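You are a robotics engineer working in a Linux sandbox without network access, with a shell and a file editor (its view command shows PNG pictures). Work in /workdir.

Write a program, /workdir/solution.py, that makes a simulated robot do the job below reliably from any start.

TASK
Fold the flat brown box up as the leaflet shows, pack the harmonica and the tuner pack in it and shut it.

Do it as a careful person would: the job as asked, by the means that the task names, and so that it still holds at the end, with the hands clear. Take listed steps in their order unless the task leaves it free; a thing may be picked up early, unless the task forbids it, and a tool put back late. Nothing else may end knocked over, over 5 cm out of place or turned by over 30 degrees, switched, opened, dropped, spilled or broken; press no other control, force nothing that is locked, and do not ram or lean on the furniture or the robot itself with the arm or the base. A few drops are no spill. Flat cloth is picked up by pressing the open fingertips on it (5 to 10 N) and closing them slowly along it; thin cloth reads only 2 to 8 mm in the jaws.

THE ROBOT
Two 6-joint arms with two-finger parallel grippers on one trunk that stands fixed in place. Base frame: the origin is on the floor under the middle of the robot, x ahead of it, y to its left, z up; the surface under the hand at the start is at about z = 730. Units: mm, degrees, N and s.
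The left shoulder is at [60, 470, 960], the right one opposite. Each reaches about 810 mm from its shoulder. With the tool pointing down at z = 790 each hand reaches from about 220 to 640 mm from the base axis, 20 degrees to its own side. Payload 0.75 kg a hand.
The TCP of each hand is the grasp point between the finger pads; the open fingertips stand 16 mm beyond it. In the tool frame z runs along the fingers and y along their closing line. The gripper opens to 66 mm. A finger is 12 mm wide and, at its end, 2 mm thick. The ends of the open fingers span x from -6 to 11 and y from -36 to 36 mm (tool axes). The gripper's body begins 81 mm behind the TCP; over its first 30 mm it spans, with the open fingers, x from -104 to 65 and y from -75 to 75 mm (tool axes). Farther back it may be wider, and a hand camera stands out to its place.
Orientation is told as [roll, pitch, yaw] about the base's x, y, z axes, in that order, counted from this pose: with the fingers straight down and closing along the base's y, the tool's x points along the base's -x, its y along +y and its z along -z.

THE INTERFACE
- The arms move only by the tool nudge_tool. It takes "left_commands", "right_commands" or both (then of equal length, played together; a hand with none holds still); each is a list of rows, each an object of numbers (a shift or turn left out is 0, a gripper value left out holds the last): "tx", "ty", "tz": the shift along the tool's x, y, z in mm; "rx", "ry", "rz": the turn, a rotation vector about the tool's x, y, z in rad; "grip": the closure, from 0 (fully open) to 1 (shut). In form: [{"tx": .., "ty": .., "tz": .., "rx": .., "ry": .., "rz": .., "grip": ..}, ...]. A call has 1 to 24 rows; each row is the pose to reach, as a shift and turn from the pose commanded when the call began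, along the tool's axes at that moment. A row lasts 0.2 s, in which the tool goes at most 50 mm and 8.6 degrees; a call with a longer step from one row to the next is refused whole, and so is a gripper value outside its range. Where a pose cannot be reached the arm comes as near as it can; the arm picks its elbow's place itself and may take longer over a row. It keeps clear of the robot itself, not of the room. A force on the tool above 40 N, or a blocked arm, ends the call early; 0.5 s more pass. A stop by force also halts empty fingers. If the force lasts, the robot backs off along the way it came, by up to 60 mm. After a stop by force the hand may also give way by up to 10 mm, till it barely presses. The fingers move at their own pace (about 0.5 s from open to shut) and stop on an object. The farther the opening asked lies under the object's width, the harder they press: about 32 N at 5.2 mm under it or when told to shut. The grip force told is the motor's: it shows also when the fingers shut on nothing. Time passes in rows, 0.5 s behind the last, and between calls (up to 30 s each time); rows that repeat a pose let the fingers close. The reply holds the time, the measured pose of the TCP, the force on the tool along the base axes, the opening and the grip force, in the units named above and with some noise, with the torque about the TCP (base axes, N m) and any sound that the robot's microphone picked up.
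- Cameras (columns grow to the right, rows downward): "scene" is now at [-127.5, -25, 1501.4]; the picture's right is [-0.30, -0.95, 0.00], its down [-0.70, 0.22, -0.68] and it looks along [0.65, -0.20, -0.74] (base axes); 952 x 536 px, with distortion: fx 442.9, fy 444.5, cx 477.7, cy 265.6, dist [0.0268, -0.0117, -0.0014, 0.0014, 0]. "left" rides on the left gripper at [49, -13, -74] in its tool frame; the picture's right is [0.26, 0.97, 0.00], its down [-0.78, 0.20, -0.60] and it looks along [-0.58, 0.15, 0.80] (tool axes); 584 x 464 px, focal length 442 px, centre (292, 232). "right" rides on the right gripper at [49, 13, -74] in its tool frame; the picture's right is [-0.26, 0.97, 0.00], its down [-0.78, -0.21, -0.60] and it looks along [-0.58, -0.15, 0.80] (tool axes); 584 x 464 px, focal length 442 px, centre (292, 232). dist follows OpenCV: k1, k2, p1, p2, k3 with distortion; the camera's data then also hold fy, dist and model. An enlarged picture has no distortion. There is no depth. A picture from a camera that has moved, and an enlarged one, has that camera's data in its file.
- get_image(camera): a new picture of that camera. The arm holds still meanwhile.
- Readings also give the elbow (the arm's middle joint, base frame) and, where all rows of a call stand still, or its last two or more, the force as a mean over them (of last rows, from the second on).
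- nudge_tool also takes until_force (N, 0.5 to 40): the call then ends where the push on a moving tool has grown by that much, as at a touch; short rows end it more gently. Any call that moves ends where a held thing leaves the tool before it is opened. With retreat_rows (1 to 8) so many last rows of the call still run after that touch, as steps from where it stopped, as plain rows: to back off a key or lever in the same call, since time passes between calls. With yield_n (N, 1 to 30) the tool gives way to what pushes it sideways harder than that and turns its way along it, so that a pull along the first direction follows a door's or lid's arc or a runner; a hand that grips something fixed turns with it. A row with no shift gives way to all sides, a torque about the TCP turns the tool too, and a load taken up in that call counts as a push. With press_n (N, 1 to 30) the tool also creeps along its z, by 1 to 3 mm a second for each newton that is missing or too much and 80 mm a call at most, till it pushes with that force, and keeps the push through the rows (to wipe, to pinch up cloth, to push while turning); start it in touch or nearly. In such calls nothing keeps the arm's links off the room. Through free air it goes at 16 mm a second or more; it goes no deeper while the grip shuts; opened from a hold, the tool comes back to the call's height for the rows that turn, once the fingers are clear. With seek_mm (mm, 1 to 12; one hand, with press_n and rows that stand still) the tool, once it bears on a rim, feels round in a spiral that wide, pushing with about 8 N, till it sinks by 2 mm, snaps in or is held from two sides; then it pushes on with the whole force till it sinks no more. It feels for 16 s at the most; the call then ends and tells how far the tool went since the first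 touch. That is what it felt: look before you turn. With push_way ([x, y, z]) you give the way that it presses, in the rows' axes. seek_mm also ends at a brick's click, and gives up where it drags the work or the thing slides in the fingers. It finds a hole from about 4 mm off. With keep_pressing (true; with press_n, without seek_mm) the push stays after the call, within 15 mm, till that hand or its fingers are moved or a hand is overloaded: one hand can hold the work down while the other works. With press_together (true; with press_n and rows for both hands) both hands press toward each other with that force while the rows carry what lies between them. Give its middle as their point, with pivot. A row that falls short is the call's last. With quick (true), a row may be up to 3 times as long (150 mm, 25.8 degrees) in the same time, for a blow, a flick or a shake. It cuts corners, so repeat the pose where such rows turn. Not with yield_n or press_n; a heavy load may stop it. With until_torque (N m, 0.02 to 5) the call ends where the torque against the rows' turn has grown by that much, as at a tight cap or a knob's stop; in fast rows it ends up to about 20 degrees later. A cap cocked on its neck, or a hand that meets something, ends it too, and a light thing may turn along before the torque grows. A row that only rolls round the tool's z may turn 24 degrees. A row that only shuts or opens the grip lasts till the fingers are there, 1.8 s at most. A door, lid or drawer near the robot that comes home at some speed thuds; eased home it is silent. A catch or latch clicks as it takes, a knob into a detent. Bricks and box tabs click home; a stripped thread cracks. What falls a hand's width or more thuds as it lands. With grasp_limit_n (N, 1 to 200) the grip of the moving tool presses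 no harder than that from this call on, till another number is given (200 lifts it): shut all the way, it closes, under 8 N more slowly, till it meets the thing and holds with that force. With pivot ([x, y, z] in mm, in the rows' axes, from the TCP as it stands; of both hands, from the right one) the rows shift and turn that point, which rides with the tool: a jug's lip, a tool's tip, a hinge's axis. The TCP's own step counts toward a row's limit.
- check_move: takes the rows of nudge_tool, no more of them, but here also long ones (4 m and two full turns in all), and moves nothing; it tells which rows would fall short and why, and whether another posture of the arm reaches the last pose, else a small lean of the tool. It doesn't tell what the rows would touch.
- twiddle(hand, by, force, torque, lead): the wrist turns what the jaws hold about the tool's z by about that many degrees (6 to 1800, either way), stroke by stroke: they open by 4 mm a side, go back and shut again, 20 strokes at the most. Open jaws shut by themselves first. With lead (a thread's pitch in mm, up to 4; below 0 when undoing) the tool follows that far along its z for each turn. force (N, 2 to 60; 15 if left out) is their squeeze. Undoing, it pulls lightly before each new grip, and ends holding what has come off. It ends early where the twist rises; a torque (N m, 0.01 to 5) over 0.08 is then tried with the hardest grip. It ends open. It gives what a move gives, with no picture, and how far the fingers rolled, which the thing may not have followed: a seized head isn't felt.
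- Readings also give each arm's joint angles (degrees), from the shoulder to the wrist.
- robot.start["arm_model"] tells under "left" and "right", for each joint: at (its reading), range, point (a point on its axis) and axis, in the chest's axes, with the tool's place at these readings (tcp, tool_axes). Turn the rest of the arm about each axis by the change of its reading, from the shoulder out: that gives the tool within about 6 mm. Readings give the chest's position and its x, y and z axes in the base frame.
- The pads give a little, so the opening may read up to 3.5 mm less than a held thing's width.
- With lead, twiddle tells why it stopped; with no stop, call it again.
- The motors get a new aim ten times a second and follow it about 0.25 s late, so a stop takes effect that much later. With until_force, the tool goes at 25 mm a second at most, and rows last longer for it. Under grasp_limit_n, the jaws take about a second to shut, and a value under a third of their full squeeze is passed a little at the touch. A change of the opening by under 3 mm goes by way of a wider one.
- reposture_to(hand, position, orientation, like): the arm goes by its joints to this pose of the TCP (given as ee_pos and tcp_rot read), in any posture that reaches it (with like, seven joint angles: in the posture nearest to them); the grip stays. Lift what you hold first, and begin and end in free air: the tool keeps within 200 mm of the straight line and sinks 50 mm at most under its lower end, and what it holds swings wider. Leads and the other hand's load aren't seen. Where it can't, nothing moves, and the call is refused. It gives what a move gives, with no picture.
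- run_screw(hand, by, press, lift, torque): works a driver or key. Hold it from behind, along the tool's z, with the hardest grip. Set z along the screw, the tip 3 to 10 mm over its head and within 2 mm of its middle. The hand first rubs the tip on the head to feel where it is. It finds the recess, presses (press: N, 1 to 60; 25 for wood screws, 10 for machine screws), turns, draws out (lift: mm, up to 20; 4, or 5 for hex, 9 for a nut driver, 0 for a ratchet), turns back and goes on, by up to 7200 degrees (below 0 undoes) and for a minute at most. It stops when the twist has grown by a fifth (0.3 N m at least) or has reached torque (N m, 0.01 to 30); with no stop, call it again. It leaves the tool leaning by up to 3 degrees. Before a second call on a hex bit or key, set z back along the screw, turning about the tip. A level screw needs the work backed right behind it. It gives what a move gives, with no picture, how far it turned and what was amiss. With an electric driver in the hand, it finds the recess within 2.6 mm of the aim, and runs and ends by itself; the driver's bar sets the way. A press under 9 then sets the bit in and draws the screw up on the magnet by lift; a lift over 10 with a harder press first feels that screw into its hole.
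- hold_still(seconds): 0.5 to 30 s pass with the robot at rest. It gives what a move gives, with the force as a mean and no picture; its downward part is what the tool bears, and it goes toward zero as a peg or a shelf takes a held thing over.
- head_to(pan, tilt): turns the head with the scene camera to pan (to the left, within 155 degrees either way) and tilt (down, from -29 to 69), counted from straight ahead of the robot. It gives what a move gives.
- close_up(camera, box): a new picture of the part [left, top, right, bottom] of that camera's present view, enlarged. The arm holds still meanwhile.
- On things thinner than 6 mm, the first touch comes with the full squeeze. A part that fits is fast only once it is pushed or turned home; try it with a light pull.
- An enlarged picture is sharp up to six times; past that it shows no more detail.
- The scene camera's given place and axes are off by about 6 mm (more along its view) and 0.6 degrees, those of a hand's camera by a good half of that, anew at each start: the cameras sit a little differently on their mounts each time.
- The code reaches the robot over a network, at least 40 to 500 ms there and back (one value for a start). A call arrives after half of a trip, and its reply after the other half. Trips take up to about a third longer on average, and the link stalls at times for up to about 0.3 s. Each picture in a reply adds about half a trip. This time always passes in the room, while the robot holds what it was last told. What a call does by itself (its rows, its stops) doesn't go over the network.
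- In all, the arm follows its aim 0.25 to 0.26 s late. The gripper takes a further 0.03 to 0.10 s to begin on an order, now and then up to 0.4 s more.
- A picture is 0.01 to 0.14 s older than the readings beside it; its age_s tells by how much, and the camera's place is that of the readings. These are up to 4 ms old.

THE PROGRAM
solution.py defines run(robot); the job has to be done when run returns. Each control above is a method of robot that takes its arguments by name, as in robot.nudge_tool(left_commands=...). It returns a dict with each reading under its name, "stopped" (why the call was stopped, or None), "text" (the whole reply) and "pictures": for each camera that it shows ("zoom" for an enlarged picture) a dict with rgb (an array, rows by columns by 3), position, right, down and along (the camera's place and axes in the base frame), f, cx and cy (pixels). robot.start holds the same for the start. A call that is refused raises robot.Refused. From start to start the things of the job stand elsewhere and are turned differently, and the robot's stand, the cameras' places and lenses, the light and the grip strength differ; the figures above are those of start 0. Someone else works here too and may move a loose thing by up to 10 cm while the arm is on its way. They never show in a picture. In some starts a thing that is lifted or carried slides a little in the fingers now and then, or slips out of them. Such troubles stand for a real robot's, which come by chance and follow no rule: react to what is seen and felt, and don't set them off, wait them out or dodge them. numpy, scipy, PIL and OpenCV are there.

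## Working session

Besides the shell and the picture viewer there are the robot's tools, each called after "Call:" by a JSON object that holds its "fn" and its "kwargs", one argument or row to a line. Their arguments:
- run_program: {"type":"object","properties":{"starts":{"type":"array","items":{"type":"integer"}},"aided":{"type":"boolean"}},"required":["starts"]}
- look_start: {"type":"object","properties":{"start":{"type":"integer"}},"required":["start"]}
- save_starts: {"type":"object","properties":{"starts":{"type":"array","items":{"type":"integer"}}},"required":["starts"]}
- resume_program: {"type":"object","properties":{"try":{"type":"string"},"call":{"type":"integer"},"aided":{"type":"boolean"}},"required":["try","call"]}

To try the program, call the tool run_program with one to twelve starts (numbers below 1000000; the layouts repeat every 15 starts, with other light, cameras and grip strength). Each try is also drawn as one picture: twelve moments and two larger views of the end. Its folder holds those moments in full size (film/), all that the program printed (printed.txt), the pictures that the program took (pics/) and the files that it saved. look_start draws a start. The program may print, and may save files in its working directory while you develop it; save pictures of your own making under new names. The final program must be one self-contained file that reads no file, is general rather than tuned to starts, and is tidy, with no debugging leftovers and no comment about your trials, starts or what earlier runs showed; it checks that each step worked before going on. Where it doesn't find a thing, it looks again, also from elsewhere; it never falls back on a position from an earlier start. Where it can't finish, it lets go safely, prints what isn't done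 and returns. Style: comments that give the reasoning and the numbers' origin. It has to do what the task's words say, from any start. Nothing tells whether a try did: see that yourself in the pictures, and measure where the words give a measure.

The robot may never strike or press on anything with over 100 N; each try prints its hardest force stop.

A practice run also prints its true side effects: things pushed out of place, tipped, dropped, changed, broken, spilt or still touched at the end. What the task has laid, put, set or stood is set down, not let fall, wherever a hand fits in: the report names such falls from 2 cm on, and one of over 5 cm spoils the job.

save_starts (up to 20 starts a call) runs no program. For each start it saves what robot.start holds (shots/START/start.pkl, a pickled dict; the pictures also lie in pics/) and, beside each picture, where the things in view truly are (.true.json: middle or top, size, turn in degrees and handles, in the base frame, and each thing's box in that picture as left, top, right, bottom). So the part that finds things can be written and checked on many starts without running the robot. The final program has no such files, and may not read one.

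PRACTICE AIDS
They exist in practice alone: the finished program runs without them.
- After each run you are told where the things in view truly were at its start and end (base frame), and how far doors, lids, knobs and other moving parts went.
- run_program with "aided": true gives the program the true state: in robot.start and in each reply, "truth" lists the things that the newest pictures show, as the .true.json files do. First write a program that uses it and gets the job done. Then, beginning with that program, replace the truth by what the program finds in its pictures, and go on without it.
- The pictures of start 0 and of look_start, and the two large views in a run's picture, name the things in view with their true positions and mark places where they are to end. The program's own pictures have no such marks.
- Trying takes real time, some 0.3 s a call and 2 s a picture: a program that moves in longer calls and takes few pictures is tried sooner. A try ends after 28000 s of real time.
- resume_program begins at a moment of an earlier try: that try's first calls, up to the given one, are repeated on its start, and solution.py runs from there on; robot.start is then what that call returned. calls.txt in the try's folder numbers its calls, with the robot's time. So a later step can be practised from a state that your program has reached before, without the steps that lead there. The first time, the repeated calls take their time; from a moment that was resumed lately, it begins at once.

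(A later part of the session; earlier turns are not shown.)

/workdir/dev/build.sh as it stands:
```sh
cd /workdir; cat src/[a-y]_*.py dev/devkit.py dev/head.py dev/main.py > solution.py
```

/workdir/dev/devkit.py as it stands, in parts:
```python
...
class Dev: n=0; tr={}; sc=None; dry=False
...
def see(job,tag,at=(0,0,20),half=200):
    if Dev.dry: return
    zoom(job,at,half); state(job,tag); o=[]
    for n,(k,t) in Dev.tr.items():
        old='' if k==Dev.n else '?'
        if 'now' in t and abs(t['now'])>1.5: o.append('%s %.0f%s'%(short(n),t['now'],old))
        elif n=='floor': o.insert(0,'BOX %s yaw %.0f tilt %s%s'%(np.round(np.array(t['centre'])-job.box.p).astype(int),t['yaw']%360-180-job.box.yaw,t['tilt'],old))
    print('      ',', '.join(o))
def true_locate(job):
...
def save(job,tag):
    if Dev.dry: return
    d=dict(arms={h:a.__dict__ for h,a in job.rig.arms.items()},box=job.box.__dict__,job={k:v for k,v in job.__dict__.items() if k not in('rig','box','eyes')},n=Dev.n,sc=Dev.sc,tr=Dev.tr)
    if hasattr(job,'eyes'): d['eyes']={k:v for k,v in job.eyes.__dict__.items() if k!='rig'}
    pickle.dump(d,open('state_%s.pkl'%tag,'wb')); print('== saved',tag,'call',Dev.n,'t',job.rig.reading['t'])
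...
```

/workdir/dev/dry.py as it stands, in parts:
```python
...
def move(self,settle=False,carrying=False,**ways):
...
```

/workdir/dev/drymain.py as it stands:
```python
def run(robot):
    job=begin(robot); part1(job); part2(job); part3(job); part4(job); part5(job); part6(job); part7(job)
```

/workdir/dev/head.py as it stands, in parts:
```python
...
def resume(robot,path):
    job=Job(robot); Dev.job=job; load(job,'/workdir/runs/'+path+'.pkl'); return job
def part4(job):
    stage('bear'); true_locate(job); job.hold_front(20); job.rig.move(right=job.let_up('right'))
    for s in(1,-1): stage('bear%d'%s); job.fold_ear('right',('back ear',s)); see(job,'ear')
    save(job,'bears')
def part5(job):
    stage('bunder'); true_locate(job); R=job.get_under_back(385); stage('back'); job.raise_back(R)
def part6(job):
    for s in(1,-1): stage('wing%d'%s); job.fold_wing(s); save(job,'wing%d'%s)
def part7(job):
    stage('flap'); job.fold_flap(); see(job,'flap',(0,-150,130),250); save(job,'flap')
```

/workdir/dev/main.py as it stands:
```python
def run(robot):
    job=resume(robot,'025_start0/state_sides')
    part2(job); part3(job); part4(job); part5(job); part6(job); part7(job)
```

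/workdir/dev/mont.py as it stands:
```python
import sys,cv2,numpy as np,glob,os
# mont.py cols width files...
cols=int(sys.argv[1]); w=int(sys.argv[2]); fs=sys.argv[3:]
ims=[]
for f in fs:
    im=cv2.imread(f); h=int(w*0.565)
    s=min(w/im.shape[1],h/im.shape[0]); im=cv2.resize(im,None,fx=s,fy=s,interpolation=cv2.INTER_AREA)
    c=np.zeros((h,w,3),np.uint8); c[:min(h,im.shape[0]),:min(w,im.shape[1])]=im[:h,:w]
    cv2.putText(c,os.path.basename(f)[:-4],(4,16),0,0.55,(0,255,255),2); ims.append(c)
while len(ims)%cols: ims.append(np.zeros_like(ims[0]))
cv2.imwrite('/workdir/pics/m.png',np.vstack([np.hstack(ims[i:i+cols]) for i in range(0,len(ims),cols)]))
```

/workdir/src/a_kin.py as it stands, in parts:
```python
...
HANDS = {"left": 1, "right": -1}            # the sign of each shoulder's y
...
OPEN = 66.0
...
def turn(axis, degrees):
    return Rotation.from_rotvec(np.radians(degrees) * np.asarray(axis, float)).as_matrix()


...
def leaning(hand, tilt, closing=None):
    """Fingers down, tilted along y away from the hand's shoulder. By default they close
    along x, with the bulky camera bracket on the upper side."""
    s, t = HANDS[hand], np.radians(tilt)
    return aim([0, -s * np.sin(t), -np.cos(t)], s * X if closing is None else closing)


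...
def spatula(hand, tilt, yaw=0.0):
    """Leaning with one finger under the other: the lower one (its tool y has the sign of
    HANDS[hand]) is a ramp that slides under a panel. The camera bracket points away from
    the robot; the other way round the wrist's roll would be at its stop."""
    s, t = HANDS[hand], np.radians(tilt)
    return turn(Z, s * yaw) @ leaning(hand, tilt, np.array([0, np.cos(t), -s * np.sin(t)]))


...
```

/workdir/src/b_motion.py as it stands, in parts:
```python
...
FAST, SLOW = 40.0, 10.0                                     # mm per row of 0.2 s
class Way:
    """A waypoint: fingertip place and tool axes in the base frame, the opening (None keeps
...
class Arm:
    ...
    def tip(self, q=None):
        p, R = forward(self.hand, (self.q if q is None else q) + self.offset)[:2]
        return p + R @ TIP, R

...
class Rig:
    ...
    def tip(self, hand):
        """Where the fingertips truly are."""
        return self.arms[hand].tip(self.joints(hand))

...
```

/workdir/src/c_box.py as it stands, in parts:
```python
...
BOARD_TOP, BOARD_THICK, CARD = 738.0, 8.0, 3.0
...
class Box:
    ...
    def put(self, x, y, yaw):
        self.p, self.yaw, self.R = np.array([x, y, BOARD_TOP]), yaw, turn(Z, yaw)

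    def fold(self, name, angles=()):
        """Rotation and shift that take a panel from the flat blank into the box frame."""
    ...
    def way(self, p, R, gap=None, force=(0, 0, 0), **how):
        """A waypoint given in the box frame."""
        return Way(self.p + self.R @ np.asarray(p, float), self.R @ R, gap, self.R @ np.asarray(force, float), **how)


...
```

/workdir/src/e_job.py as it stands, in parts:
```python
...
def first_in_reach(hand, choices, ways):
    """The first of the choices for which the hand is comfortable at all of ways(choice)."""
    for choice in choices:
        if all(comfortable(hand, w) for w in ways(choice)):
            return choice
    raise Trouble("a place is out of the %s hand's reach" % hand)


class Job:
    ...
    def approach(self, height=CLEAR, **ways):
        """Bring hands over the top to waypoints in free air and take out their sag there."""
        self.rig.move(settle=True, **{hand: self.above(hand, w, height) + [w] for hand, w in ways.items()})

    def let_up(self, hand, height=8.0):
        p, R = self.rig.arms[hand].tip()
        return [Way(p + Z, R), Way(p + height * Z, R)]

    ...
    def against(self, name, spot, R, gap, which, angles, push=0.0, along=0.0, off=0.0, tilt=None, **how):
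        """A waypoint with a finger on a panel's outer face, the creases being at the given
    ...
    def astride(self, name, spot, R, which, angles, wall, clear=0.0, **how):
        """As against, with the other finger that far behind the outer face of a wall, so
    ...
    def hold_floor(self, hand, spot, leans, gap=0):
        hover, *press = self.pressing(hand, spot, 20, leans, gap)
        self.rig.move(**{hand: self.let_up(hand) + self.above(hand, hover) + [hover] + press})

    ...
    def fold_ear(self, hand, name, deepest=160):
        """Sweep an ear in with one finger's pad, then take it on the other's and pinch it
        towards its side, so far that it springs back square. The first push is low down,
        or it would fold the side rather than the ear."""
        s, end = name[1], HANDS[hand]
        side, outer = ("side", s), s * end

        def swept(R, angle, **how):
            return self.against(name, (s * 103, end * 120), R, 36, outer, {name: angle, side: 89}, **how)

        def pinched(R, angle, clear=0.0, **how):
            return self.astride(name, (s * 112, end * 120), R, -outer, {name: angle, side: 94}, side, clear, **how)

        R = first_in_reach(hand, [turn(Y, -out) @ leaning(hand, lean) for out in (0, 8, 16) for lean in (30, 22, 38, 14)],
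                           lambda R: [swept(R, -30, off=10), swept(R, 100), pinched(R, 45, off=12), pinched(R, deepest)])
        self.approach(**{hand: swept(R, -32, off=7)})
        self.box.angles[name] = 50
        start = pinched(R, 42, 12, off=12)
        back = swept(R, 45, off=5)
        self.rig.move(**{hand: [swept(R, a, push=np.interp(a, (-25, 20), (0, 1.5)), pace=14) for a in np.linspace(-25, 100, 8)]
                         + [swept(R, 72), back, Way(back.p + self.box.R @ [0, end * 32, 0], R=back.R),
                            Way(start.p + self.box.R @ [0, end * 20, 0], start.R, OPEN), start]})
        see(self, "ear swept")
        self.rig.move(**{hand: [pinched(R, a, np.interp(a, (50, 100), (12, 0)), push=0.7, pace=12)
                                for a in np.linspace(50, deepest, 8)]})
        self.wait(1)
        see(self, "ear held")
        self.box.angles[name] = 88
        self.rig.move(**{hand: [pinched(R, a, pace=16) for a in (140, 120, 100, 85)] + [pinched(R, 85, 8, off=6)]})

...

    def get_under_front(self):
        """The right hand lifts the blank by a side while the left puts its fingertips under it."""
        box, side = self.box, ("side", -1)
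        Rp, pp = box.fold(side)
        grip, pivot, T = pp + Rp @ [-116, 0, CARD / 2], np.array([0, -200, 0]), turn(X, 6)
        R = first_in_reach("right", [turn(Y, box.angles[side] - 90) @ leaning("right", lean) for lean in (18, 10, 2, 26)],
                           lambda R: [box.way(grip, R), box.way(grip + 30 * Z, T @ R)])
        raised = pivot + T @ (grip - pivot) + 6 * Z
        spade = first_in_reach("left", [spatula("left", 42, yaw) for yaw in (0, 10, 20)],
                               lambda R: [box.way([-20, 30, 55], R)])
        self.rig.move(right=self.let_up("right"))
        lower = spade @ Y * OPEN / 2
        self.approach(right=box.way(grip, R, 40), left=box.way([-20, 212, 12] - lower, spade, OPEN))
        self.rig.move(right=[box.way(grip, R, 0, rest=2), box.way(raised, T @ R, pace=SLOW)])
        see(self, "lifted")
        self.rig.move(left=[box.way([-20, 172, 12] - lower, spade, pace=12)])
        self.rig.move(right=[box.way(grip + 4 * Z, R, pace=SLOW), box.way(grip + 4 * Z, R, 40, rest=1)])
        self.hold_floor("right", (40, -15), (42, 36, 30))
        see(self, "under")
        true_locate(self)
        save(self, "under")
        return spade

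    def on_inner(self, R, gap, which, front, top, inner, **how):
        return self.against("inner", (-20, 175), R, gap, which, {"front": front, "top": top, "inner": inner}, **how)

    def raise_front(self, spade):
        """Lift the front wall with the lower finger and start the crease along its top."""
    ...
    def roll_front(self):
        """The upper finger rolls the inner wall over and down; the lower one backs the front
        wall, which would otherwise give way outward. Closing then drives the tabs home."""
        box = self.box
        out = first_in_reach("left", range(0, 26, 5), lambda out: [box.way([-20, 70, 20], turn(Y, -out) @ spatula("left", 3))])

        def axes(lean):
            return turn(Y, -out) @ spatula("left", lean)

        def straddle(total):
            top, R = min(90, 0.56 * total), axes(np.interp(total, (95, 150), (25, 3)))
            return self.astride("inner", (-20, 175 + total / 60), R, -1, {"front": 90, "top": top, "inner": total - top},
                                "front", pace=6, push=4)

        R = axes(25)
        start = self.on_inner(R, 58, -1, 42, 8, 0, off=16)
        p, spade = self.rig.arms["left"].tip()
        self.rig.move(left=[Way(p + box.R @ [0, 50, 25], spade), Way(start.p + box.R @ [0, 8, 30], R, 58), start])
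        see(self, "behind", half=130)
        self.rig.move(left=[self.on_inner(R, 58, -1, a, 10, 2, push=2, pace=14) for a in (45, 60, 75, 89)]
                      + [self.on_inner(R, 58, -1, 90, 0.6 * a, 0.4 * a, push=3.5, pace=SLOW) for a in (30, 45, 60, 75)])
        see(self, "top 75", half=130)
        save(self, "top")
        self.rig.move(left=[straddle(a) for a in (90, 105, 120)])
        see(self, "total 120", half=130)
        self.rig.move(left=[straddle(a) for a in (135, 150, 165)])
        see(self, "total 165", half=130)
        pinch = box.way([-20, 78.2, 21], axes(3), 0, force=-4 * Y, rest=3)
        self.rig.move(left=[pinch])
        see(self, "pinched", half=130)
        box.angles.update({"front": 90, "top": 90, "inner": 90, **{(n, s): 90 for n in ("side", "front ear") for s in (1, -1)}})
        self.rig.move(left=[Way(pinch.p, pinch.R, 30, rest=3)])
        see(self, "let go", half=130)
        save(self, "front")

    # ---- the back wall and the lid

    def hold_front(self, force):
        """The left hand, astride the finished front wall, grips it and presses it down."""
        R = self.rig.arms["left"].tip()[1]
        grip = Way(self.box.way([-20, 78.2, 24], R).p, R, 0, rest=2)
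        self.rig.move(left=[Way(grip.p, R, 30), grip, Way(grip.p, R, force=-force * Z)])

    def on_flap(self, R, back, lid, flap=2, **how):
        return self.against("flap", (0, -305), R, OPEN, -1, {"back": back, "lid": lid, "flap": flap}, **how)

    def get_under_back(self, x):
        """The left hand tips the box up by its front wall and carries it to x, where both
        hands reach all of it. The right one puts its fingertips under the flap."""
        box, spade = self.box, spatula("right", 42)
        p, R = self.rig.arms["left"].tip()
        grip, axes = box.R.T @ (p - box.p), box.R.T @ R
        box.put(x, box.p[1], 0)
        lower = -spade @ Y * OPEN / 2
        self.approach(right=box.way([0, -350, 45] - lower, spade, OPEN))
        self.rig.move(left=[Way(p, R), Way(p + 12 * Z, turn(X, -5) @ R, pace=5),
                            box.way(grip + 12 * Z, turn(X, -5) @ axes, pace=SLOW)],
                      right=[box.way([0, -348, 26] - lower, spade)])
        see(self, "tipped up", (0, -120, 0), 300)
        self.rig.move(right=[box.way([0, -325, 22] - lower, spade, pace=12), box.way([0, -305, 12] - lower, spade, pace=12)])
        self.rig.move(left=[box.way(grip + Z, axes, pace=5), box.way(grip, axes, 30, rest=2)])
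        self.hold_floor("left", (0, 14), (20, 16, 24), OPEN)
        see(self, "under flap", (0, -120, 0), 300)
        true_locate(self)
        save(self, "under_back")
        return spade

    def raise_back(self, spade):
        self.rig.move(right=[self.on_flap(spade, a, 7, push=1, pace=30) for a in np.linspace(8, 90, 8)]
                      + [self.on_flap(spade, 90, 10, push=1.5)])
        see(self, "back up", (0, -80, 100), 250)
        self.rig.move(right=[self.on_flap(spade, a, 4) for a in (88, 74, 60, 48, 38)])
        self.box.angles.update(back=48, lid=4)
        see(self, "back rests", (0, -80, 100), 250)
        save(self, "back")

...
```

View /workdir/pics/m.png

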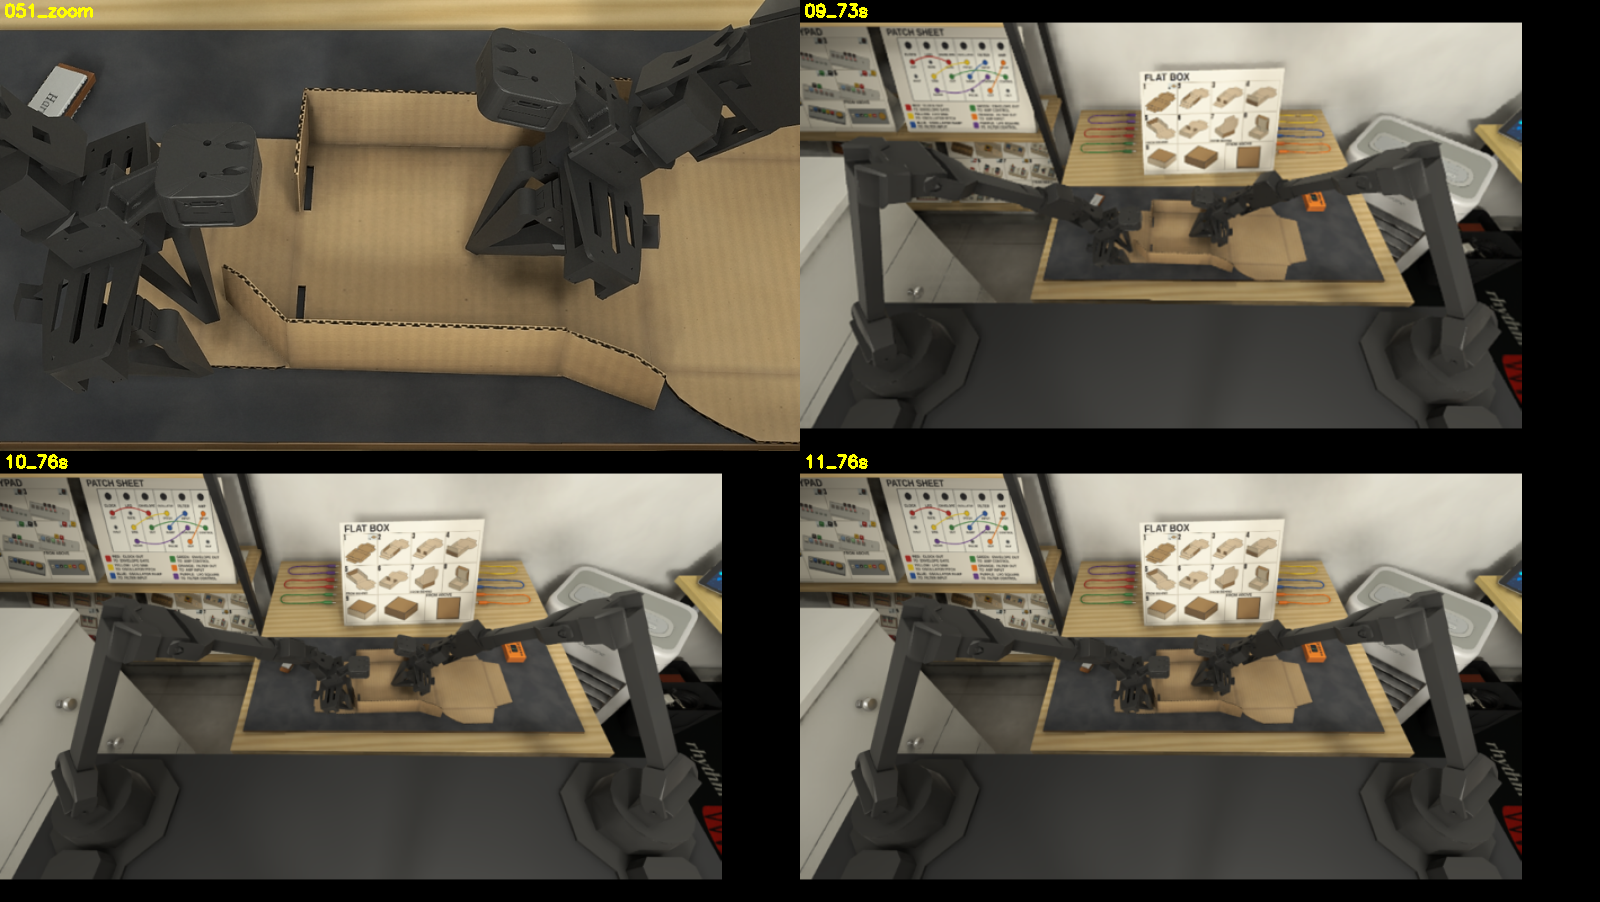

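```bash
cd /workdir && python3 - <<'E'
s=open('src/e_job.py').read()
s=s.replace("start = pinched(R, 42, 12, off=12)","start = pinched(R, 42, 20, off=12)")
s=s.replace("np.interp(a, (50, 100), (12, 0))","np.interp(a, (95, 135), (16, 0))")
s=s.replace("for a in (140, 120, 100, 85)] + [pinched(R, 85, 8, off=6)]","for a in (140, 120, 100)] + [pinched(R, 86, 6), pinched(R, 85, 10, off=6)]")
open('src/e_job.py','w').write(s)
s=open('dev/head.py').read()
s+='''def guarded(f):
    def g(robot):
        try: f(robot)
        except Trouble as e: print('TROUBLE',e); see(Dev.job,'trouble',(0,-60,60),250)
    return g
'''
open('dev/head.py','w').write(s)
E
sed -i '1i @guarded' dev/main.py; sh dev/build.sh
```

```text
(no output)
```

Call:
{"fn": "resume_program", "kwargs": {
  "try": "025_start0",
  "call": 26,
  "aided": true
}}

```text
start 0: the program ran to its end; ended at 231 s after 106 calls; force stops 0; side effects: gear box is still touched; gear box inner is still touched; picture: runs/031_start0/film.png
truly, at the start (base frame, mm): flat brown box middle [451.0, -34.0, 739.0], turned -180.0 degrees; harmonica middle [517.0, 221.0, 748.0], turned 159.0 degrees; flat brown box inside top [451.0, -36.0, 741.0], turned -180.0 degrees; tuner pack middle [549.0, -430.0, 749.0], turned 180.0 degrees; flat brown box right lid wing middle [350.0, -249.0, 739.0], turned to 0.0 degrees (shut 90.0, open 0.0); flat brown box right back ear middle [339.0, -142.0, 739.0], turned to 0.0 degrees (shut 90.0, open 0.0); flat brown box lid middle [452.0, -245.0, 739.0], turned to 0.0 degrees (shut 90.0, open 0.0); flat brown box back wall middle [452.0, -142.0, 739.0], turned to -0.0 degrees (shut 90.0, open 0.0); black work board middle [452.0, -112.0, 734.0], turned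 -90.0 degrees; flat brown box right side middle [338.0, -34.0, 739.0], turned to -0.0 degrees (shut 90.0, open 0.0); flat brown box lid flap middle [453.0, -344.0, 739.0], turned to 0.0 degrees (shut 90.0, open 0.0); flat brown box left lid wing middle [555.0, -248.0, 739.0], turned to 0.0 degrees (shut 90.0, open 0.0); flat brown box left back ear middle [565.0, -141.0, 739.0], turned to 0.0 degrees (shut 90.0, open 0.0); flat brown box right front ear middle [338.0, 73.0, 739.0], turned to -0.0 degrees (shut 90.0, open 0.0); flat brown box left side middle [564.0, -33.0, 739.0], turned to -0.0 degrees (shut 90.0, open 0.0); flat brown box front wall middle [451.0, 74.0, 739.0], turned to -0.0 degrees (shut 90.0, open 0.0)
truly, at the end (base frame, mm): flat brown box middle [389.0, -33.0, 739.0], turned -180.0 degrees; harmonica middle [517.0, 221.0, 748.0], turned 159.0 degrees; flat brown box inside top [389.0, -35.0, 741.0], turned -180.0 degrees; tuner pack middle [549.0, -430.0, 749.0], turned 180.0 degrees; flat brown box inner wall middle [389.0, 28.0, 784.0], turned to 72.2 degrees (shut 90.0, open 0.0); flat brown box front wall middle [389.0, 52.0, 766.0], turned to 81.4 degrees (shut 90.0, open 0.0); flat brown box wall top middle [389.0, 54.0, 794.0], turned to 55.7 degrees (shut 90.0, open 0.0); flat brown box right front ear middle [332.0, 45.0, 766.0], turned to 89.3 degrees (shut 90.0, open 0.0); flat brown box right side middle [303.0, -34.0, 766.0], turned to 90.9 degrees (shut 90.0, open 0.0); flat brown box left front ear middle [446.0, 45.0, 765.0], turned to 89.3 degrees (shut 90.0, open 0.0); flat brown box left side middle [475.0, -33.0, 766.0], turned to 91.0 degrees (shut 90.0, open 0.0); flat brown box right back ear middle [333.0, -113.0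, 766.0], turned to 88.7 degrees (shut 90.0, open 0.0); flat brown box left back ear middle [447.0, -113.0, 765.0], turned to 87.1 degrees (shut 90.0, open 0.0); black work board middle [452.0, -112.0, 734.0], turned -90.0 degrees; flat brown box back wall middle [390.0, -142.0, 739.0], turned to 0.1 degrees (shut 90.0, open 0.0); flat brown box lid middle [390.0, -245.0, 739.0], turned to -0.1 degrees (shut 90.0, open 0.0)
truly, parts that move: flat brown box right lid wing turns from 90 (shut) to 0 (open) degrees: 0 at the start, 0 to 0 on the way, 0 at the end; flat brown box right back ear turns from 90 (shut) to 0 (open) degrees: 0 at the start, -21.3 to 164.6 on the way, 88.7 at the end; flat brown box lid turns from 90 (shut) to 0 (open) degrees: 0 at the start, -1 to 0 on the way, -0.1 at the end; flat brown box back wall turns from 90 (shut) to 0 (open) degrees: -0 at the start, -0 to 2.1 on the way, 0.1 at the end; flat brown box right side turns from 90 (shut) to 0 (open) degrees: -0 at the start, -0 to 91.4 on the way, 90.9 at the end; flat brown box lid flap turns from 90 (shut) to 0 (open) degrees: 0 at the start, 0 to 0 on the way, 0 at the end; flat brown box left lid wing turns from 90 (shut) to 0 (open) degrees: 0 at the start, 0 to 1.3 on the way, 1.2 at the end; flat brown box left back ear turns from 90 (shut) to 0 (open) degrees: 0 at the start, -26.1 to 160.2 on the way, 87.1 at the end
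 90, fear+ 90, inner 104, top 71
108 182s behind wing: L[-4 15 3] e[0 1 -2] F[1 -1 25] g64 R[107 -172 143] e[1 -1 -1] F[1 0 -3] g36
       BOX [0 0 1] yaw -0 tilt 0, bear- 89, side- 91, bear+ 87, fear- 89, side+ 91, front 81, fear+ 89, inner 72, top 56
111 190s wing squeezed: L[-4 15 3] e[0 1 -2] F[1 0 25] g64 R[50 -173 145] e[3 -1 1] F[3 1 -2] g8
       BOX [0 0 1] yaw -0 tilt 0, bear- 89, side- 91, bear+ 87, fear- 89, side+ 91, front 81, fear+ 89, inner 72, top 56
113 192s wing: L[-4 15 3] e[0 1 -2] F[1 1 26] g64 R[93 -179 136] e[4 1 -3] F[1 0 1] g40
       BOX [0 0 1] yaw -0 tilt 0, bear- 89, side- 91, bear+ 87, fear- 89, side+ 91, front 81, fear+ 89, inner 72, top 56
== saved wing1 call 113 t 192.5
115 196s at wing: L[-4 15 3] e[0 1 -2] F[1 -2 27] g64 R[-110 -189 134] e[2 1 0] F[-2 -1 0] g66
       BOX [0 0 1] yaw -0 tilt 0, bear- 89, side- 91, bear+ 87, fear- 89, side+ 91, front 81, fear+ 89, inner 72, top 56
117 200s wing rolled: L[-4 15 3] e[0 1 -2] F[0 0 25] g64 R[-70 -168 151] e[1 0 1] F[-2 -2 1] g0
       BOX [0 0 1] yaw -0 tilt 0, bear- 89, side- 91, bear+ 87, fear- 89, side+ 91, front 81, fear+ 89, inner 72, top 56
120 209s behind wing: L[-4 15 3] e[0 1 -2] F[1 0 26] g64 R[-106 -171 148] e[2 1 4] F[2 1 -2] g37
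       BOX [0 1 1] yaw -0 tilt 0, bear- 89, side- 91, bear+ 87, fear- 89, side+ 91, front 81, fear+ 89, inner 72, top 56
123 218s wing squeezed: L[-4 15 3] e[0 1 -2] F[1 -1 25] g64 R[-47 -171 143] e[0 0 -1] F[-1 -1 1] g8
       BOX [0 1 1] yaw -0 tilt 0, bear- 89, side- 91, bear+ 87, fear- 89, side+ 91, front 81, fear+ 89, inner 72, top 56
125 220s wing: L[-4 15 3] e[0 1 -2] F[1 0 26] g64 R[-87 -178 139] e[2 2 0] F[1 1 2] g41
       BOX [0 1 1] yaw -0 tilt 0, bear- 89, side- 91, bear+ 87, fear- 89, side+ 91, front 81, fear+ 89, inner 72, top 56
== saved wing-1 call 125 t 219.9
127 222s at flap: L[-4 15 3] e[0 1 -2] F[0 -1 26] g64 R[-23 -228 184] e[2 -1 3] F[0 0 1] g66
       BOX [0 1 1] yaw -0 tilt 0, bear- 89, side- 91, bear+ 87, fear- 89, side+ 91, front 81, fear+ 89, inner 72, top 56
129 227s flap rolled: L[-4 15 3] e[0 1 -2] F[1 1 25] g64 R[-25 -234 130] e[0 3 -3] F[-3 -3 0] g0
       BOX [0 1 1] yaw -0 tilt 0, bear- 89, side- 91, bear+ 87, fear- 89, side+ 91, front 81, fear+ 89, inner 72, top 56
132 230s flap: L[-4 15 3] e[0 1 -2] F[0 0 25] g64 R[-28 -206 219] e[-3 3 2] F[0 1 -3] g40
       BOX [0 1 1] yaw -0 tilt 0, bear- 89, side- 91, bear+ 87, fear- 89, side+ 91, front 81, fear+ 89, inner 72, top 56
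== saved flap call 132 t 230.5
```

```bash
cd /workdir && sed -n '11,56p' runs/031_start0/printed.txt | cut -c1-170; ls runs/031_start0/pics/*.png | wc -l; python3 dev/mont.py 3 620 $(ls runs/031_start0/pics/*.png | sed -n '16,19p;27,31p')
```

```text
43 78s ear: L[-75 91 25] e[-4 -3 1] F[3 -4 -3] g53 R[-2 -29  6] e[1 -3 -1] F[0 -1 24] g0
       BOX [0 0 1] yaw -0 tilt 0, bear- -21, side- 85, wing+ 2?, bear+ -26, fear- 87, side+ 89, fear+ 88
== saved fears call 43 t 78.5
48 86s lifted: L[-24 186 35] e[-4 -2 1] F[-1 1 2] g66 R[-86 -4 57] e[2 0 0] F[4 4 -3] g2
       BOX [ 3  0 21] yaw -0 tilt 6, bear- -21, back 2, side- 84, wing+ 2?, bear+ -26, fear- 87, side+ 89, fear+ 88
52 93s under: L[-18 148 33] e[2 0 -1] F[-1 2 1] g66 R[43 -17  6] e[3 -2 0] F[-3 -4 27] g0
       BOX [ 3 -3  1] yaw -1 tilt 0, bear- -21, side- 86, wing+ 2?, bear+ -26, fear- 87, side+ 89, front 10, fear+ 88, inner 4, top 5
== saved under call 53 t 93.1
55 97s front up: L[-21 33 107] e[-1 0 -2] F[-2 6 3] g66 R[40 -14  6] e[3 -2 0] F[-2 -2 28] g0
       BOX [0 0 1] yaw -0 tilt 0, bear- -21, side- 86, wing+ 2?, bear+ -26, fear- 91, side+ 89, front 90, fear+ 90, inner 13, top 27
58 100s behind: L[-21 200 33] e[-1 -1 1] F[-3 2 2] g58 R[41 -13  6] e[3 -2 0] F[-3 -2 28] g0
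       BOX [0 0 1] yaw -0 tilt 0, bear- -21, side- 86, wing+ 2?, bear+ -26, fear- 87, side+ 89, front 45, fear+ 88, top 10
60 105s top 75: L[-20 71 52] e[0 0 -5] F[-5 5 4] g58 R[41 -14  6] e[4 -2 0] F[-2 -1 28] g0
       BOX [1 0 1] yaw -0 tilt 0, bear- -21, side- 86, wing+ 2?, bear+ -26, fear- 94, side+ 89, front 90, fear+ 90, inner 12, top 64
== saved top call 60 t 104.8
62 108s total 120: L[-18 65 32] e[2 2 -3] F[-1 0 4] g41 R[41 -14  6] e[4 -2 0] F[-2 -3 26] g0
       BOX [1 0 1] yaw -0 tilt 0, bear- -21, side- 90, wing+ 2?, bear+ -26, fear- 92, side+ 90, front 90, fear+ 90, inner 19, top 98
64 110s total 165: L[-16 74 23] e[4 1 4] F[1 -4 2] g20 R[41 -14  6] e[4 -2 0] F[-2 -2 29] g0
       BOX [1 0 1] yaw -0 tilt 0, bear- -21, side- 90, wing+ 2?, bear+ -26, fear- 90, side+ 90, front 90, fear+ 90, inner 61, top 98
66 112s pinched: L[-16 75 23] e[4 -4 2] F[5 -2 0] g19 R[41 -14  6] e[4 -2 0] F[-4 -3 27] g0
       BOX [1 0 1] yaw -0 tilt 0, bear- -21, side- 90, wing+ 2?, bear+ -26, fear- 90, side+ 90, front 89, fear+ 90, inner 64, top 96
68 114s let go: L[-21 72 24] e[-1 -7 3] F[-1 -2 -1] g30 R[41 -14  6] e[4 -2 0] F[-4 -3 27] g0
       BOX [1 0 1] yaw -0 tilt 0, bear- -21, side- 90, wing+ 2?, bear+ -26, fear- 90, side+ 90, front 88, fear+ 90, inner 54, top 92
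== saved front call 68 t 113.8
74 124s ear swept: L[-22 76 25] e[-2 -2 1] F[0 -1 14] g17 R[94 -119  28] e[1 4 1] F[-6 -2 1] g44
       BOX [0 0 1] yaw -0 tilt 0, bear- -21?, side- 90, bear+ 46, fear- 90, side+ 90, front 89, fear+ 90, inner 68, top 93
77 128s ear held: L[-22 76 25] e[-2 -2 1] F[-1 -1 15] g17 R[79 -41 27] e[2 -1 2] F[-4 -4 2] g19
       BOX [0 1 1] yaw -0 tilt 0, bear- -21, side- 90, bear+ 160, fear- 90, side+ 91, front 89, fear+ 90, inner 70, top 92
79 130s ear: L[-22 76 25] e[-2 -2 1] F[-2 1 14] g17 R[72 -91 26] e[1 3 2] F[5 3 -4] g53
       BOX [0 1 1] yaw -0 tilt 0, bear- -21?, side- 90, bear+ 88, fear- 90, side+ 91, front 89, fear+ 90, inner 71, top 91
82 137s ear swept: L[-22 76 25] e[-2 -2 1] F[-1 0 14] g17 R[-94 -121  24] e[-1 2 -2] F[-2 -1 2] g43
       BOX [0 1 1] yaw -0 tilt 0, bear- 47, side- 90, bear+ 88?, fear- 90, side+ 91, front 89, fear+ 90, inner 74, top 89
85 141s ear held: L[-21 77 25] e[-1 -1 1] F[0 -1 14] g16 R[-79 -40 23] e[-2 0 -3] F[-3 -2 2] g19
       BOX [1 1 1] yaw 1 tilt 0, bear- 163, side- 91, bear+ 87, fear- 90, side+ 91, front 89, fear+ 90, inner 76, top 88
87 142s ear: L[-21 77 25] e[-1 -1 1] F[-1 0 14] g16 R[-72 -89 26] e[-1 5 2] F[2 4 -2] g53
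       BOX [1 1 1] yaw 1 tilt 0, bear- 89, side- 91, bear+ 87, fear- 90, side+ 91, front 89, fear+ 90, inner 77, top 87
== saved bears call 87 t 142.5
91 149s tipped up: L[-17 78 34] e[4 1 -2] F[3 -4 -2] g11 R[ 0 -323  47] e[0 0 -1] F[-2 0 2] g66
       BOX [ 4 -1 11] yaw 0 tilt 2, bear- 89, side- 91, bear+ 87?, fear- 90, side+ 91, front 90, fear+ 90, inner 104, top 71
96 159s under flap: L[0 15 3] e[0 1 -2] F[1 -1 26] g64 R[ 2 -282  34] e[2 -1 0] F[-1 0 1] g66
       BOX [4 0 1] yaw 0 tilt 0, bear- 89, side- 91, bear+ 87, fear- 90, side+ 91, front 90, fear+ 90, inner 104, top 70
== saved under_back call 97 t 158.9
99 163s back up: L[-4 15 3] e[0 1 -2] F[0 -1 27] g64 R[-1 -27 245] e[-1 2 0] F[-3 -2 -1] g66
       BOX [0 0 1] yaw -0 tilt 0, bear- 89, side- 91, bear+ 87, fear- 90, side+ 91, front 90, fear+ 90, inner 104, top 70
101 165s back rests: L[-4 15 3] e[0 1 -2] F[0 -2 26] g64 R[ 4 -227 171] e[4 -1 2] F[0 0 2] g66
       BOX [0 0 1] yaw -0 tilt 0, bear- 89, side- 91, bear+ 87, fear- 90, side+ 91, front 90, fear+ 90, inner 104, top 70
45
```

View /workdir/pics/m.png

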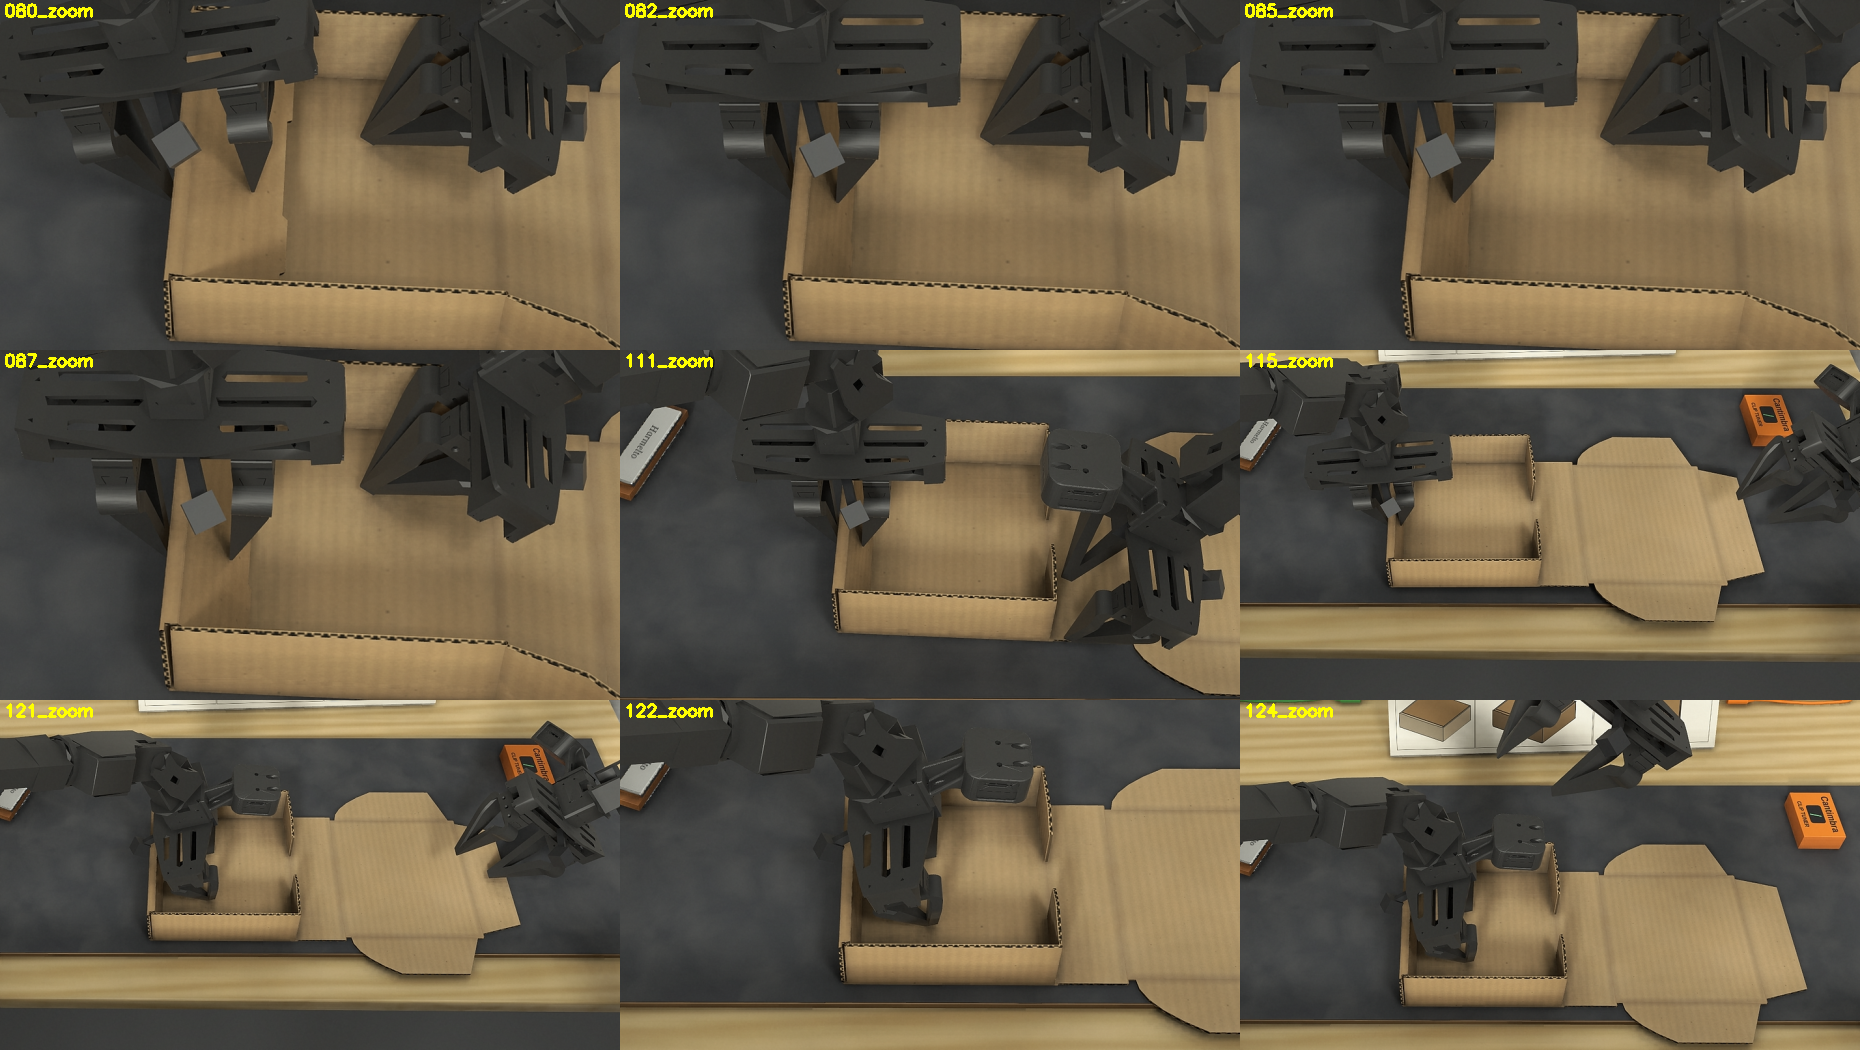

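```bash
cd /workdir && python3 - <<'E'
s=open('src/e_job.py').read()
a=s.index("    def get_under_front"); b=s.index("    def on_inner")
s=s[:a]+'''    def get_under(self, hand, edge, to_x=None):
        """The other hand tips the box up by its near side, and may carry it to another x,
        while this one puts its lower finger under the panel that ends at y = edge."""
        box, side, end = self.box, ("side", -1), HANDS[hand]
        holder = "left" if hand == "right" else "right"
        Rp, pp = box.fold(side)
        grip, T = pp + Rp @ [-116, 0, CARD / 2], turn(X, end * 7)
        pivot = Y * (-200 if end > 0 else 83)
        raised = pivot + T @ (grip - pivot) + 6 * Z
        R = first_in_reach(holder, [turn(Y, box.angles[side] - 90) @ leaning(holder, lean) for lean in (18, 10, 2, 26)],
                           lambda R: [box.way(grip, R), box.way(raised, T @ R)])
        take, lift = box.way(grip, R, 40), box.way(raised, T @ R, pace=SLOW)
        if to_x:
            box.put(to_x, box.p[1], 0)
        spade = first_in_reach(hand, [spatula(hand, 42, yaw) for yaw in (0, 10, 20)],
                               lambda R: [box.way([-20, end * 30, 55], R)])

        def lower_tip(inward, z, **how):
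            return box.way([-20, edge - end * inward, z] - end * spade @ Y * OPEN / 2, spade, OPEN, **how)

        self.rig.move(**{holder: self.let_up(holder)})
        self.approach(**{holder: take, hand: lower_tip(-18, 24)})
        self.rig.move(**{holder: [Way(take.p, take.R, 0, rest=2), lift, box.way(raised, T @ R, pace=SLOW)]})
        see(self, "lifted", (0, -60, 0), 330)
        self.rig.move(**{hand: [lower_tip(8, 22, pace=12), lower_tip(24, 13, pace=12)]})
        self.rig.move(**{holder: [box.way(grip + 3 * Z, R, pace=SLOW), box.way(grip + 3 * Z, R, 40, rest=1)]})
        return spade

    def get_under_front(self):
        spade = self.get_under("left", 195)
        self.hold_floor("right", (40, -15), (42, 36, 30))
        see(self, "under")
        true_locate(self)
        save(self, "under")
        return spade

'''+s[b:]
s=s.replace('''        return self.against("inner", (-20, 175), R, gap, which, {"front": front, "top": top, "inner": inner}, **how)''','''        spot = (-20, 175) if which > 0 else (-42, 182)
        return self.against("inner", spot, R, gap, which, {"front": front, "top": top, "inner": inner}, **how)''')
a=s.index("        def straddle(total):"); b=s.index("        R = axes(25)")
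s=s[:a]+'''        def straddle(total):
            top, R = min(97, 0.84 * total), axes(np.interp(total, (95, 155), (25, -6)))
            return self.astride("inner", (-42, 183), R, -1, {"front": 90, "top": top, "inner": total - top},
                                "front", pace=6, push=4)

'''+s[b:]
s=s.replace("box.way([-20, 70, 20], turn(Y, -out) @ spatula(\"left\", 3))","box.way([-42, 70, 14], turn(Y, -out) @ spatula(\"left\", -6))")
s=s.replace("90, 0.6 * a, 0.4 * a, push=3.5","90, 0.8 * a, 0.2 * a, push=3.5")
a=s.index('        see(self, "top 75"'); b=s.index("    # ---- the back wall and the lid")
s=s[:a]+'''        self.rig.move(left=[straddle(a) for a in (90, 105, 120, 133, 146, 158)])
        see(self, "total 158", half=130)
        save(self, "rolled")
        self.rig.move(left=[box.way([-42, 72, 14], axes(-6), 0, rest=1), box.way([-42, 75, 14], axes(0), rest=1)])
        see(self, "rock 0", half=130)
        pinch = box.way([-42, 78.2, 14], axes(6), rest=2)
        self.rig.move(left=[pinch])
        see(self, "rock 6", half=130)
        self.rig.move(left=[box.way([-42, 78.2, 14], axes(0), rest=2)])
        see(self, "rock back", half=130)
        box.angles.update({"front": 90, "top": 90, "inner": 90, **{(n, s): 90 for n in ("side", "front ear") for s in (1, -1)}})
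        self.rig.move(left=[box.way([-42, 78.2, 14], axes(0), gap, rest=1) for gap in (7, 30)])
        see(self, "let go", half=130)
        save(self, "front")

'''+s[b:]
s=s.replace("grip = Way(self.box.way([-20, 78.2, 24], R).p, R, 0, rest=2)","grip = Way(self.box.way([-42, 78.2, 16], R).p, R, 0, rest=2)")
a=s.index("    def get_under_back"); b=s.index("    def raise_back")
s=s[:a]+'''    def get_under_back(self, x):
        p, R = self.rig.arms["left"].tip()
        self.rig.move(left=[Way(p, R), Way(p, R, 30, rest=1)])
        spade = self.get_under("right", -332, x)
        self.hold_floor("left", (0, 14), (20, 16, 24), OPEN)
        see(self, "under flap", (0, -120, 0), 300)
        true_locate(self)
        save(self, "under_back")
        return spade

'''+s[b:]
s=s.replace('self.against("flap", (0, -305)','self.against("flap", (-20, -308)')
open('src/e_job.py','w').write(s)
E
python3 dev/dry.py 0,7 under,front,bunder,back
cat > dev/main.py <<'E'
@guarded
def run(robot):
    job=resume(robot,'031_start0/state_under')
    job.raise_front(spatula('left',42,0)); job.roll_front()
    if Dev.tr['inner'][1]['now']<82: return
    part4(job); part5(job)
    if Dev.tr['back'][1]['now']<30: return
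    part6(job); part7(job)
E
sh dev/build.sh
```

```text
layout 0 time 222
   front: L/finger/inner -13, L/finger/front -13
   bunder: L/finger/side- -5
layout 7 time 223
   front: L/finger/inner -13, L/finger/front -13
```

Call:
{"fn": "resume_program", "kwargs": {
  "try": "031_start0",
  "call": 53,
  "aided": true
}}

```text
start 0: the program ran to its end; ended at 232 s after 81 calls; force stops 0; side effects: gear box is still touched; picture: runs/032_start0/film.png
truly, at the start (base frame, mm): flat brown box middle [451.0, -34.0, 739.0], turned -180.0 degrees; harmonica middle [517.0, 221.0, 748.0], turned 159.0 degrees; flat brown box inside top [451.0, -36.0, 741.0], turned -180.0 degrees; tuner pack middle [549.0, -430.0, 749.0], turned 180.0 degrees; flat brown box right lid wing middle [350.0, -249.0, 739.0], turned to 0.0 degrees (shut 90.0, open 0.0); flat brown box right back ear middle [339.0, -142.0, 739.0], turned to 0.0 degrees (shut 90.0, open 0.0); flat brown box lid middle [452.0, -245.0, 739.0], turned to 0.0 degrees (shut 90.0, open 0.0); flat brown box back wall middle [452.0, -142.0, 739.0], turned to -0.0 degrees (shut 90.0, open 0.0); black work board middle [452.0, -112.0, 734.0], turned -90.0 degrees; flat brown box right side middle [338.0, -34.0, 739.0], turned to -0.0 degrees (shut 90.0, open 0.0); flat brown box lid flap middle [453.0, -344.0, 739.0], turned to 0.0 degrees (shut 90.0, open 0.0); flat brown box left lid wing middle [555.0, -248.0, 739.0], turned to 0.0 degrees (shut 90.0, open 0.0); flat brown box left back ear middle [565.0, -141.0, 739.0], turned to 0.0 degrees (shut 90.0, open 0.0); flat brown box right front ear middle [338.0, 73.0, 739.0], turned to -0.0 degrees (shut 90.0, open 0.0); flat brown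 box left side middle [564.0, -33.0, 739.0], turned to -0.0 degrees (shut 90.0, open 0.0); flat brown box front wall middle [451.0, 74.0, 739.0], turned to -0.0 degrees (shut 90.0, open 0.0)
truly, at the end (base frame, mm): flat brown box middle [388.0, -34.0, 739.0], turned -179.0 degrees; harmonica middle [517.0, 221.0, 748.0], turned 159.0 degrees; flat brown box inside top [388.0, -36.0, 741.0], turned -179.0 degrees; tuner pack middle [549.0, -430.0, 749.0], turned 180.0 degrees; flat brown box inner wall middle [387.0, 41.0, 768.0], turned to 99.5 degrees (shut 90.0, open 0.0); flat brown box front wall middle [387.0, 48.0, 766.0], turned to 89.6 degrees (shut 90.0, open 0.0); flat brown box wall top middle [387.0, 44.0, 793.0], turned to 79.6 degrees (shut 90.0, open 0.0); flat brown box right front ear middle [331.0, 43.0, 765.0], turned to 89.6 degrees (shut 90.0, open 0.0); flat brown box left front ear middle [444.0, 45.0, 765.0], turned to 89.6 degrees (shut 90.0, open 0.0); flat brown box right side middle [302.0, -36.0, 766.0], turned to 91.3 degrees (shut 90.0, open 0.0); flat brown box left side middle [474.0, -33.0, 766.0], turned to 91.3 degrees (shut 90.0, open 0.0); flat brown box right back ear middle [333.0, -114.0, 765.0], turned to 88.3 degrees (shut 90.0, open 0.0); flat brown box left back ear middle [446.0, -113.0, 765.0], turned to 87.9 degrees (shut 90.0, open 0.0); black work board middle [452.0, -112.0, 734.0], turned -90.0 degrees; flat brown box back wall middle [390.0, -139.0, 753.0], turned to 29.7 degrees (shut 90.0, open 0.0); flat brown box lid flap middle [393.0, -314.0, 851.0], turned to 1.3 degrees (shut 90.0, open 0.0)
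truly, parts that move: flat brown box right lid wing turns from 90 (shut) to 0 (open) degrees: 0 at the start, 0 to 0.1 on the way, 0.1 at the end; flat brown box right back ear turns from 90 (shut) to 0 (open) degrees: 0 at the start, -21.3 to 162.3 on the way, 88.3 at the end; flat brown box lid turns from 90 (shut) to 0 (open) degrees: 0 at the start, -0.8 to 4.1 on the way, -0.5 at the end; flat brown box back wall turns from 90 (shut) to 0 (open) degrees: -0 at the start, -2 to 88.3 on the way, 29.7 at the end; flat brown box right side turns from 90 (shut) to 0 (open) degrees: -0 at the start, -0 to 91.4 on the way, 91.3 at the end; flat brown box lid flap turns from 90 (shut) to 0 (open) degrees: 0 at the start, 0 to 2.4 on the way, 1.3 at the end; flat brown box left lid wing turns from 90 (shut) to 0 (open) degrees: 0 at the start, 0 to 1.3 on the way, 1.2 at the end; flat brown box left back ear turns from 90 (shut) to 0 (open) degrees: 0 at the start, -26.1 to 162 on the way, 87.9 at the end
ear- 88, back 30, side- 91, flap 2?, bear+ 88, fear- 90, side+ 91, front 90, fear+ 90, inner 100, top 80
113 192s wing squeezed: L[-2 16 2] e[1 1 -2] F[1 0 24] g66 R[47 -174 143] e[0 -3 0] F[4 2 -2] g9
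       BOX [0 0 1] yaw 0 tilt 0, bear- 88, back 30?, side- 91, flap 2?, bear+ 88, fear- 90, side+ 91, front 90, fear+ 90, inner 100, top 80
115 194s wing: L[-2 16 2] e[1 1 -2] F[0 0 25] g66 R[90 -182 138] e[1 -2 0] F[0 -1 2] g41
       BOX [0 0 1] yaw 0 tilt 0, bear- 88, back 30, side- 91, flap 2?, bear+ 88, fear- 90, side+ 91, front 90, fear+ 90, inner 100, top 80
== saved wing1 call 115 t 193.9
117 197s at wing: L[-2 16 2] e[1 1 -2] F[-1 -1 24] g66 R[-115 -192 134] e[-3 -3 0] F[-2 -2 0] g66
       BOX [0 0 1] yaw 0 tilt 0, bear- 88, back 30, side- 91, flap 2?, bear+ 88, fear- 90, side+ 91, front 90, fear+ 90, inner 100, top 80
119 202s wing rolled: L[-2 16 2] e[1 1 -2] F[-1 1 25] g66 R[-73 -167 149] e[-1 0 -1] F[-3 -2 0] g0
       BOX [0 0 1] yaw 0 tilt 0, bear- 88, back 30?, side- 91, flap 2?, bear+ 88, fear- 90, side+ 91, front 90, fear+ 90, inner 100, top 80
122 210s behind wing: L[-2 16 2] e[1 1 -2] F[0 0 25] g66 R[-106 -172 147] e[1 0 3] F[0 0 -1] g37
       BOX [0 0 1] yaw 0 tilt 0, bear- 88, back 30, side- 91, flap 2?, bear+ 88, fear- 90, side+ 91, front 90, fear+ 90, inner 100, top 80
125 219s wing squeezed: L[-2 16 2] e[1 1 -2] F[0 -1 24] g66 R[-46 -172 141] e[1 0 -3] F[-2 0 1] g8
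       BOX [0 0 1] yaw 0 tilt 0, bear- 88, back 30?, side- 91, bear+ 88, fear- 90, side+ 91, front 90, fear+ 90, inner 100, top 80
127 221s wing: L[-2 16 2] e[1 1 -2] F[0 0 24] g66 R[-88 -180 138] e[2 1 0] F[-1 1 2] g41
       BOX [0 0 1] yaw 0 tilt 0, bear- 88, back 30, side- 91, bear+ 88, fear- 90, side+ 91, front 90, fear+ 90, inner 100, top 80
== saved wing-1 call 127 t 221.2
129 224s at flap: L[-2 16 2] e[1 1 -2] F[1 0 25] g66 R[-23 -223 183] e[2 3 2] F[0 0 1] g66
       BOX [0 0 1] yaw 0 tilt 0, bear- 88, back 30, side- 91, bear+ 88, fear- 90, side+ 91, front 90, fear+ 90, inner 100, top 80
131 228s flap rolled: L[-2 16 2] e[1 1 -2] F[0 0 24] g66 R[-23 -240 131] e[2 -4 -2] F[-3 -3 1] g0
       BOX [0 0 1] yaw 0 tilt 0, bear- 88, back 30?, side- 91, bear+ 88, fear- 90, side+ 91, front 90, fear+ 90, inner 100, top 80
134 232s flap: L[-2 16 2] e[1 1 -2] F[-1 0 24] g66 R[-26 -215 215] e[-1 -6 -2] F[0 0 -2] g40
       BOX [0 0 1] yaw 0 tilt 0, bear- 88, back 30, side- 91, bear+ 88, fear- 90, side+ 91, front 90, fear+ 90, inner 100, top 80
== saved flap call 134 t 231.8
```

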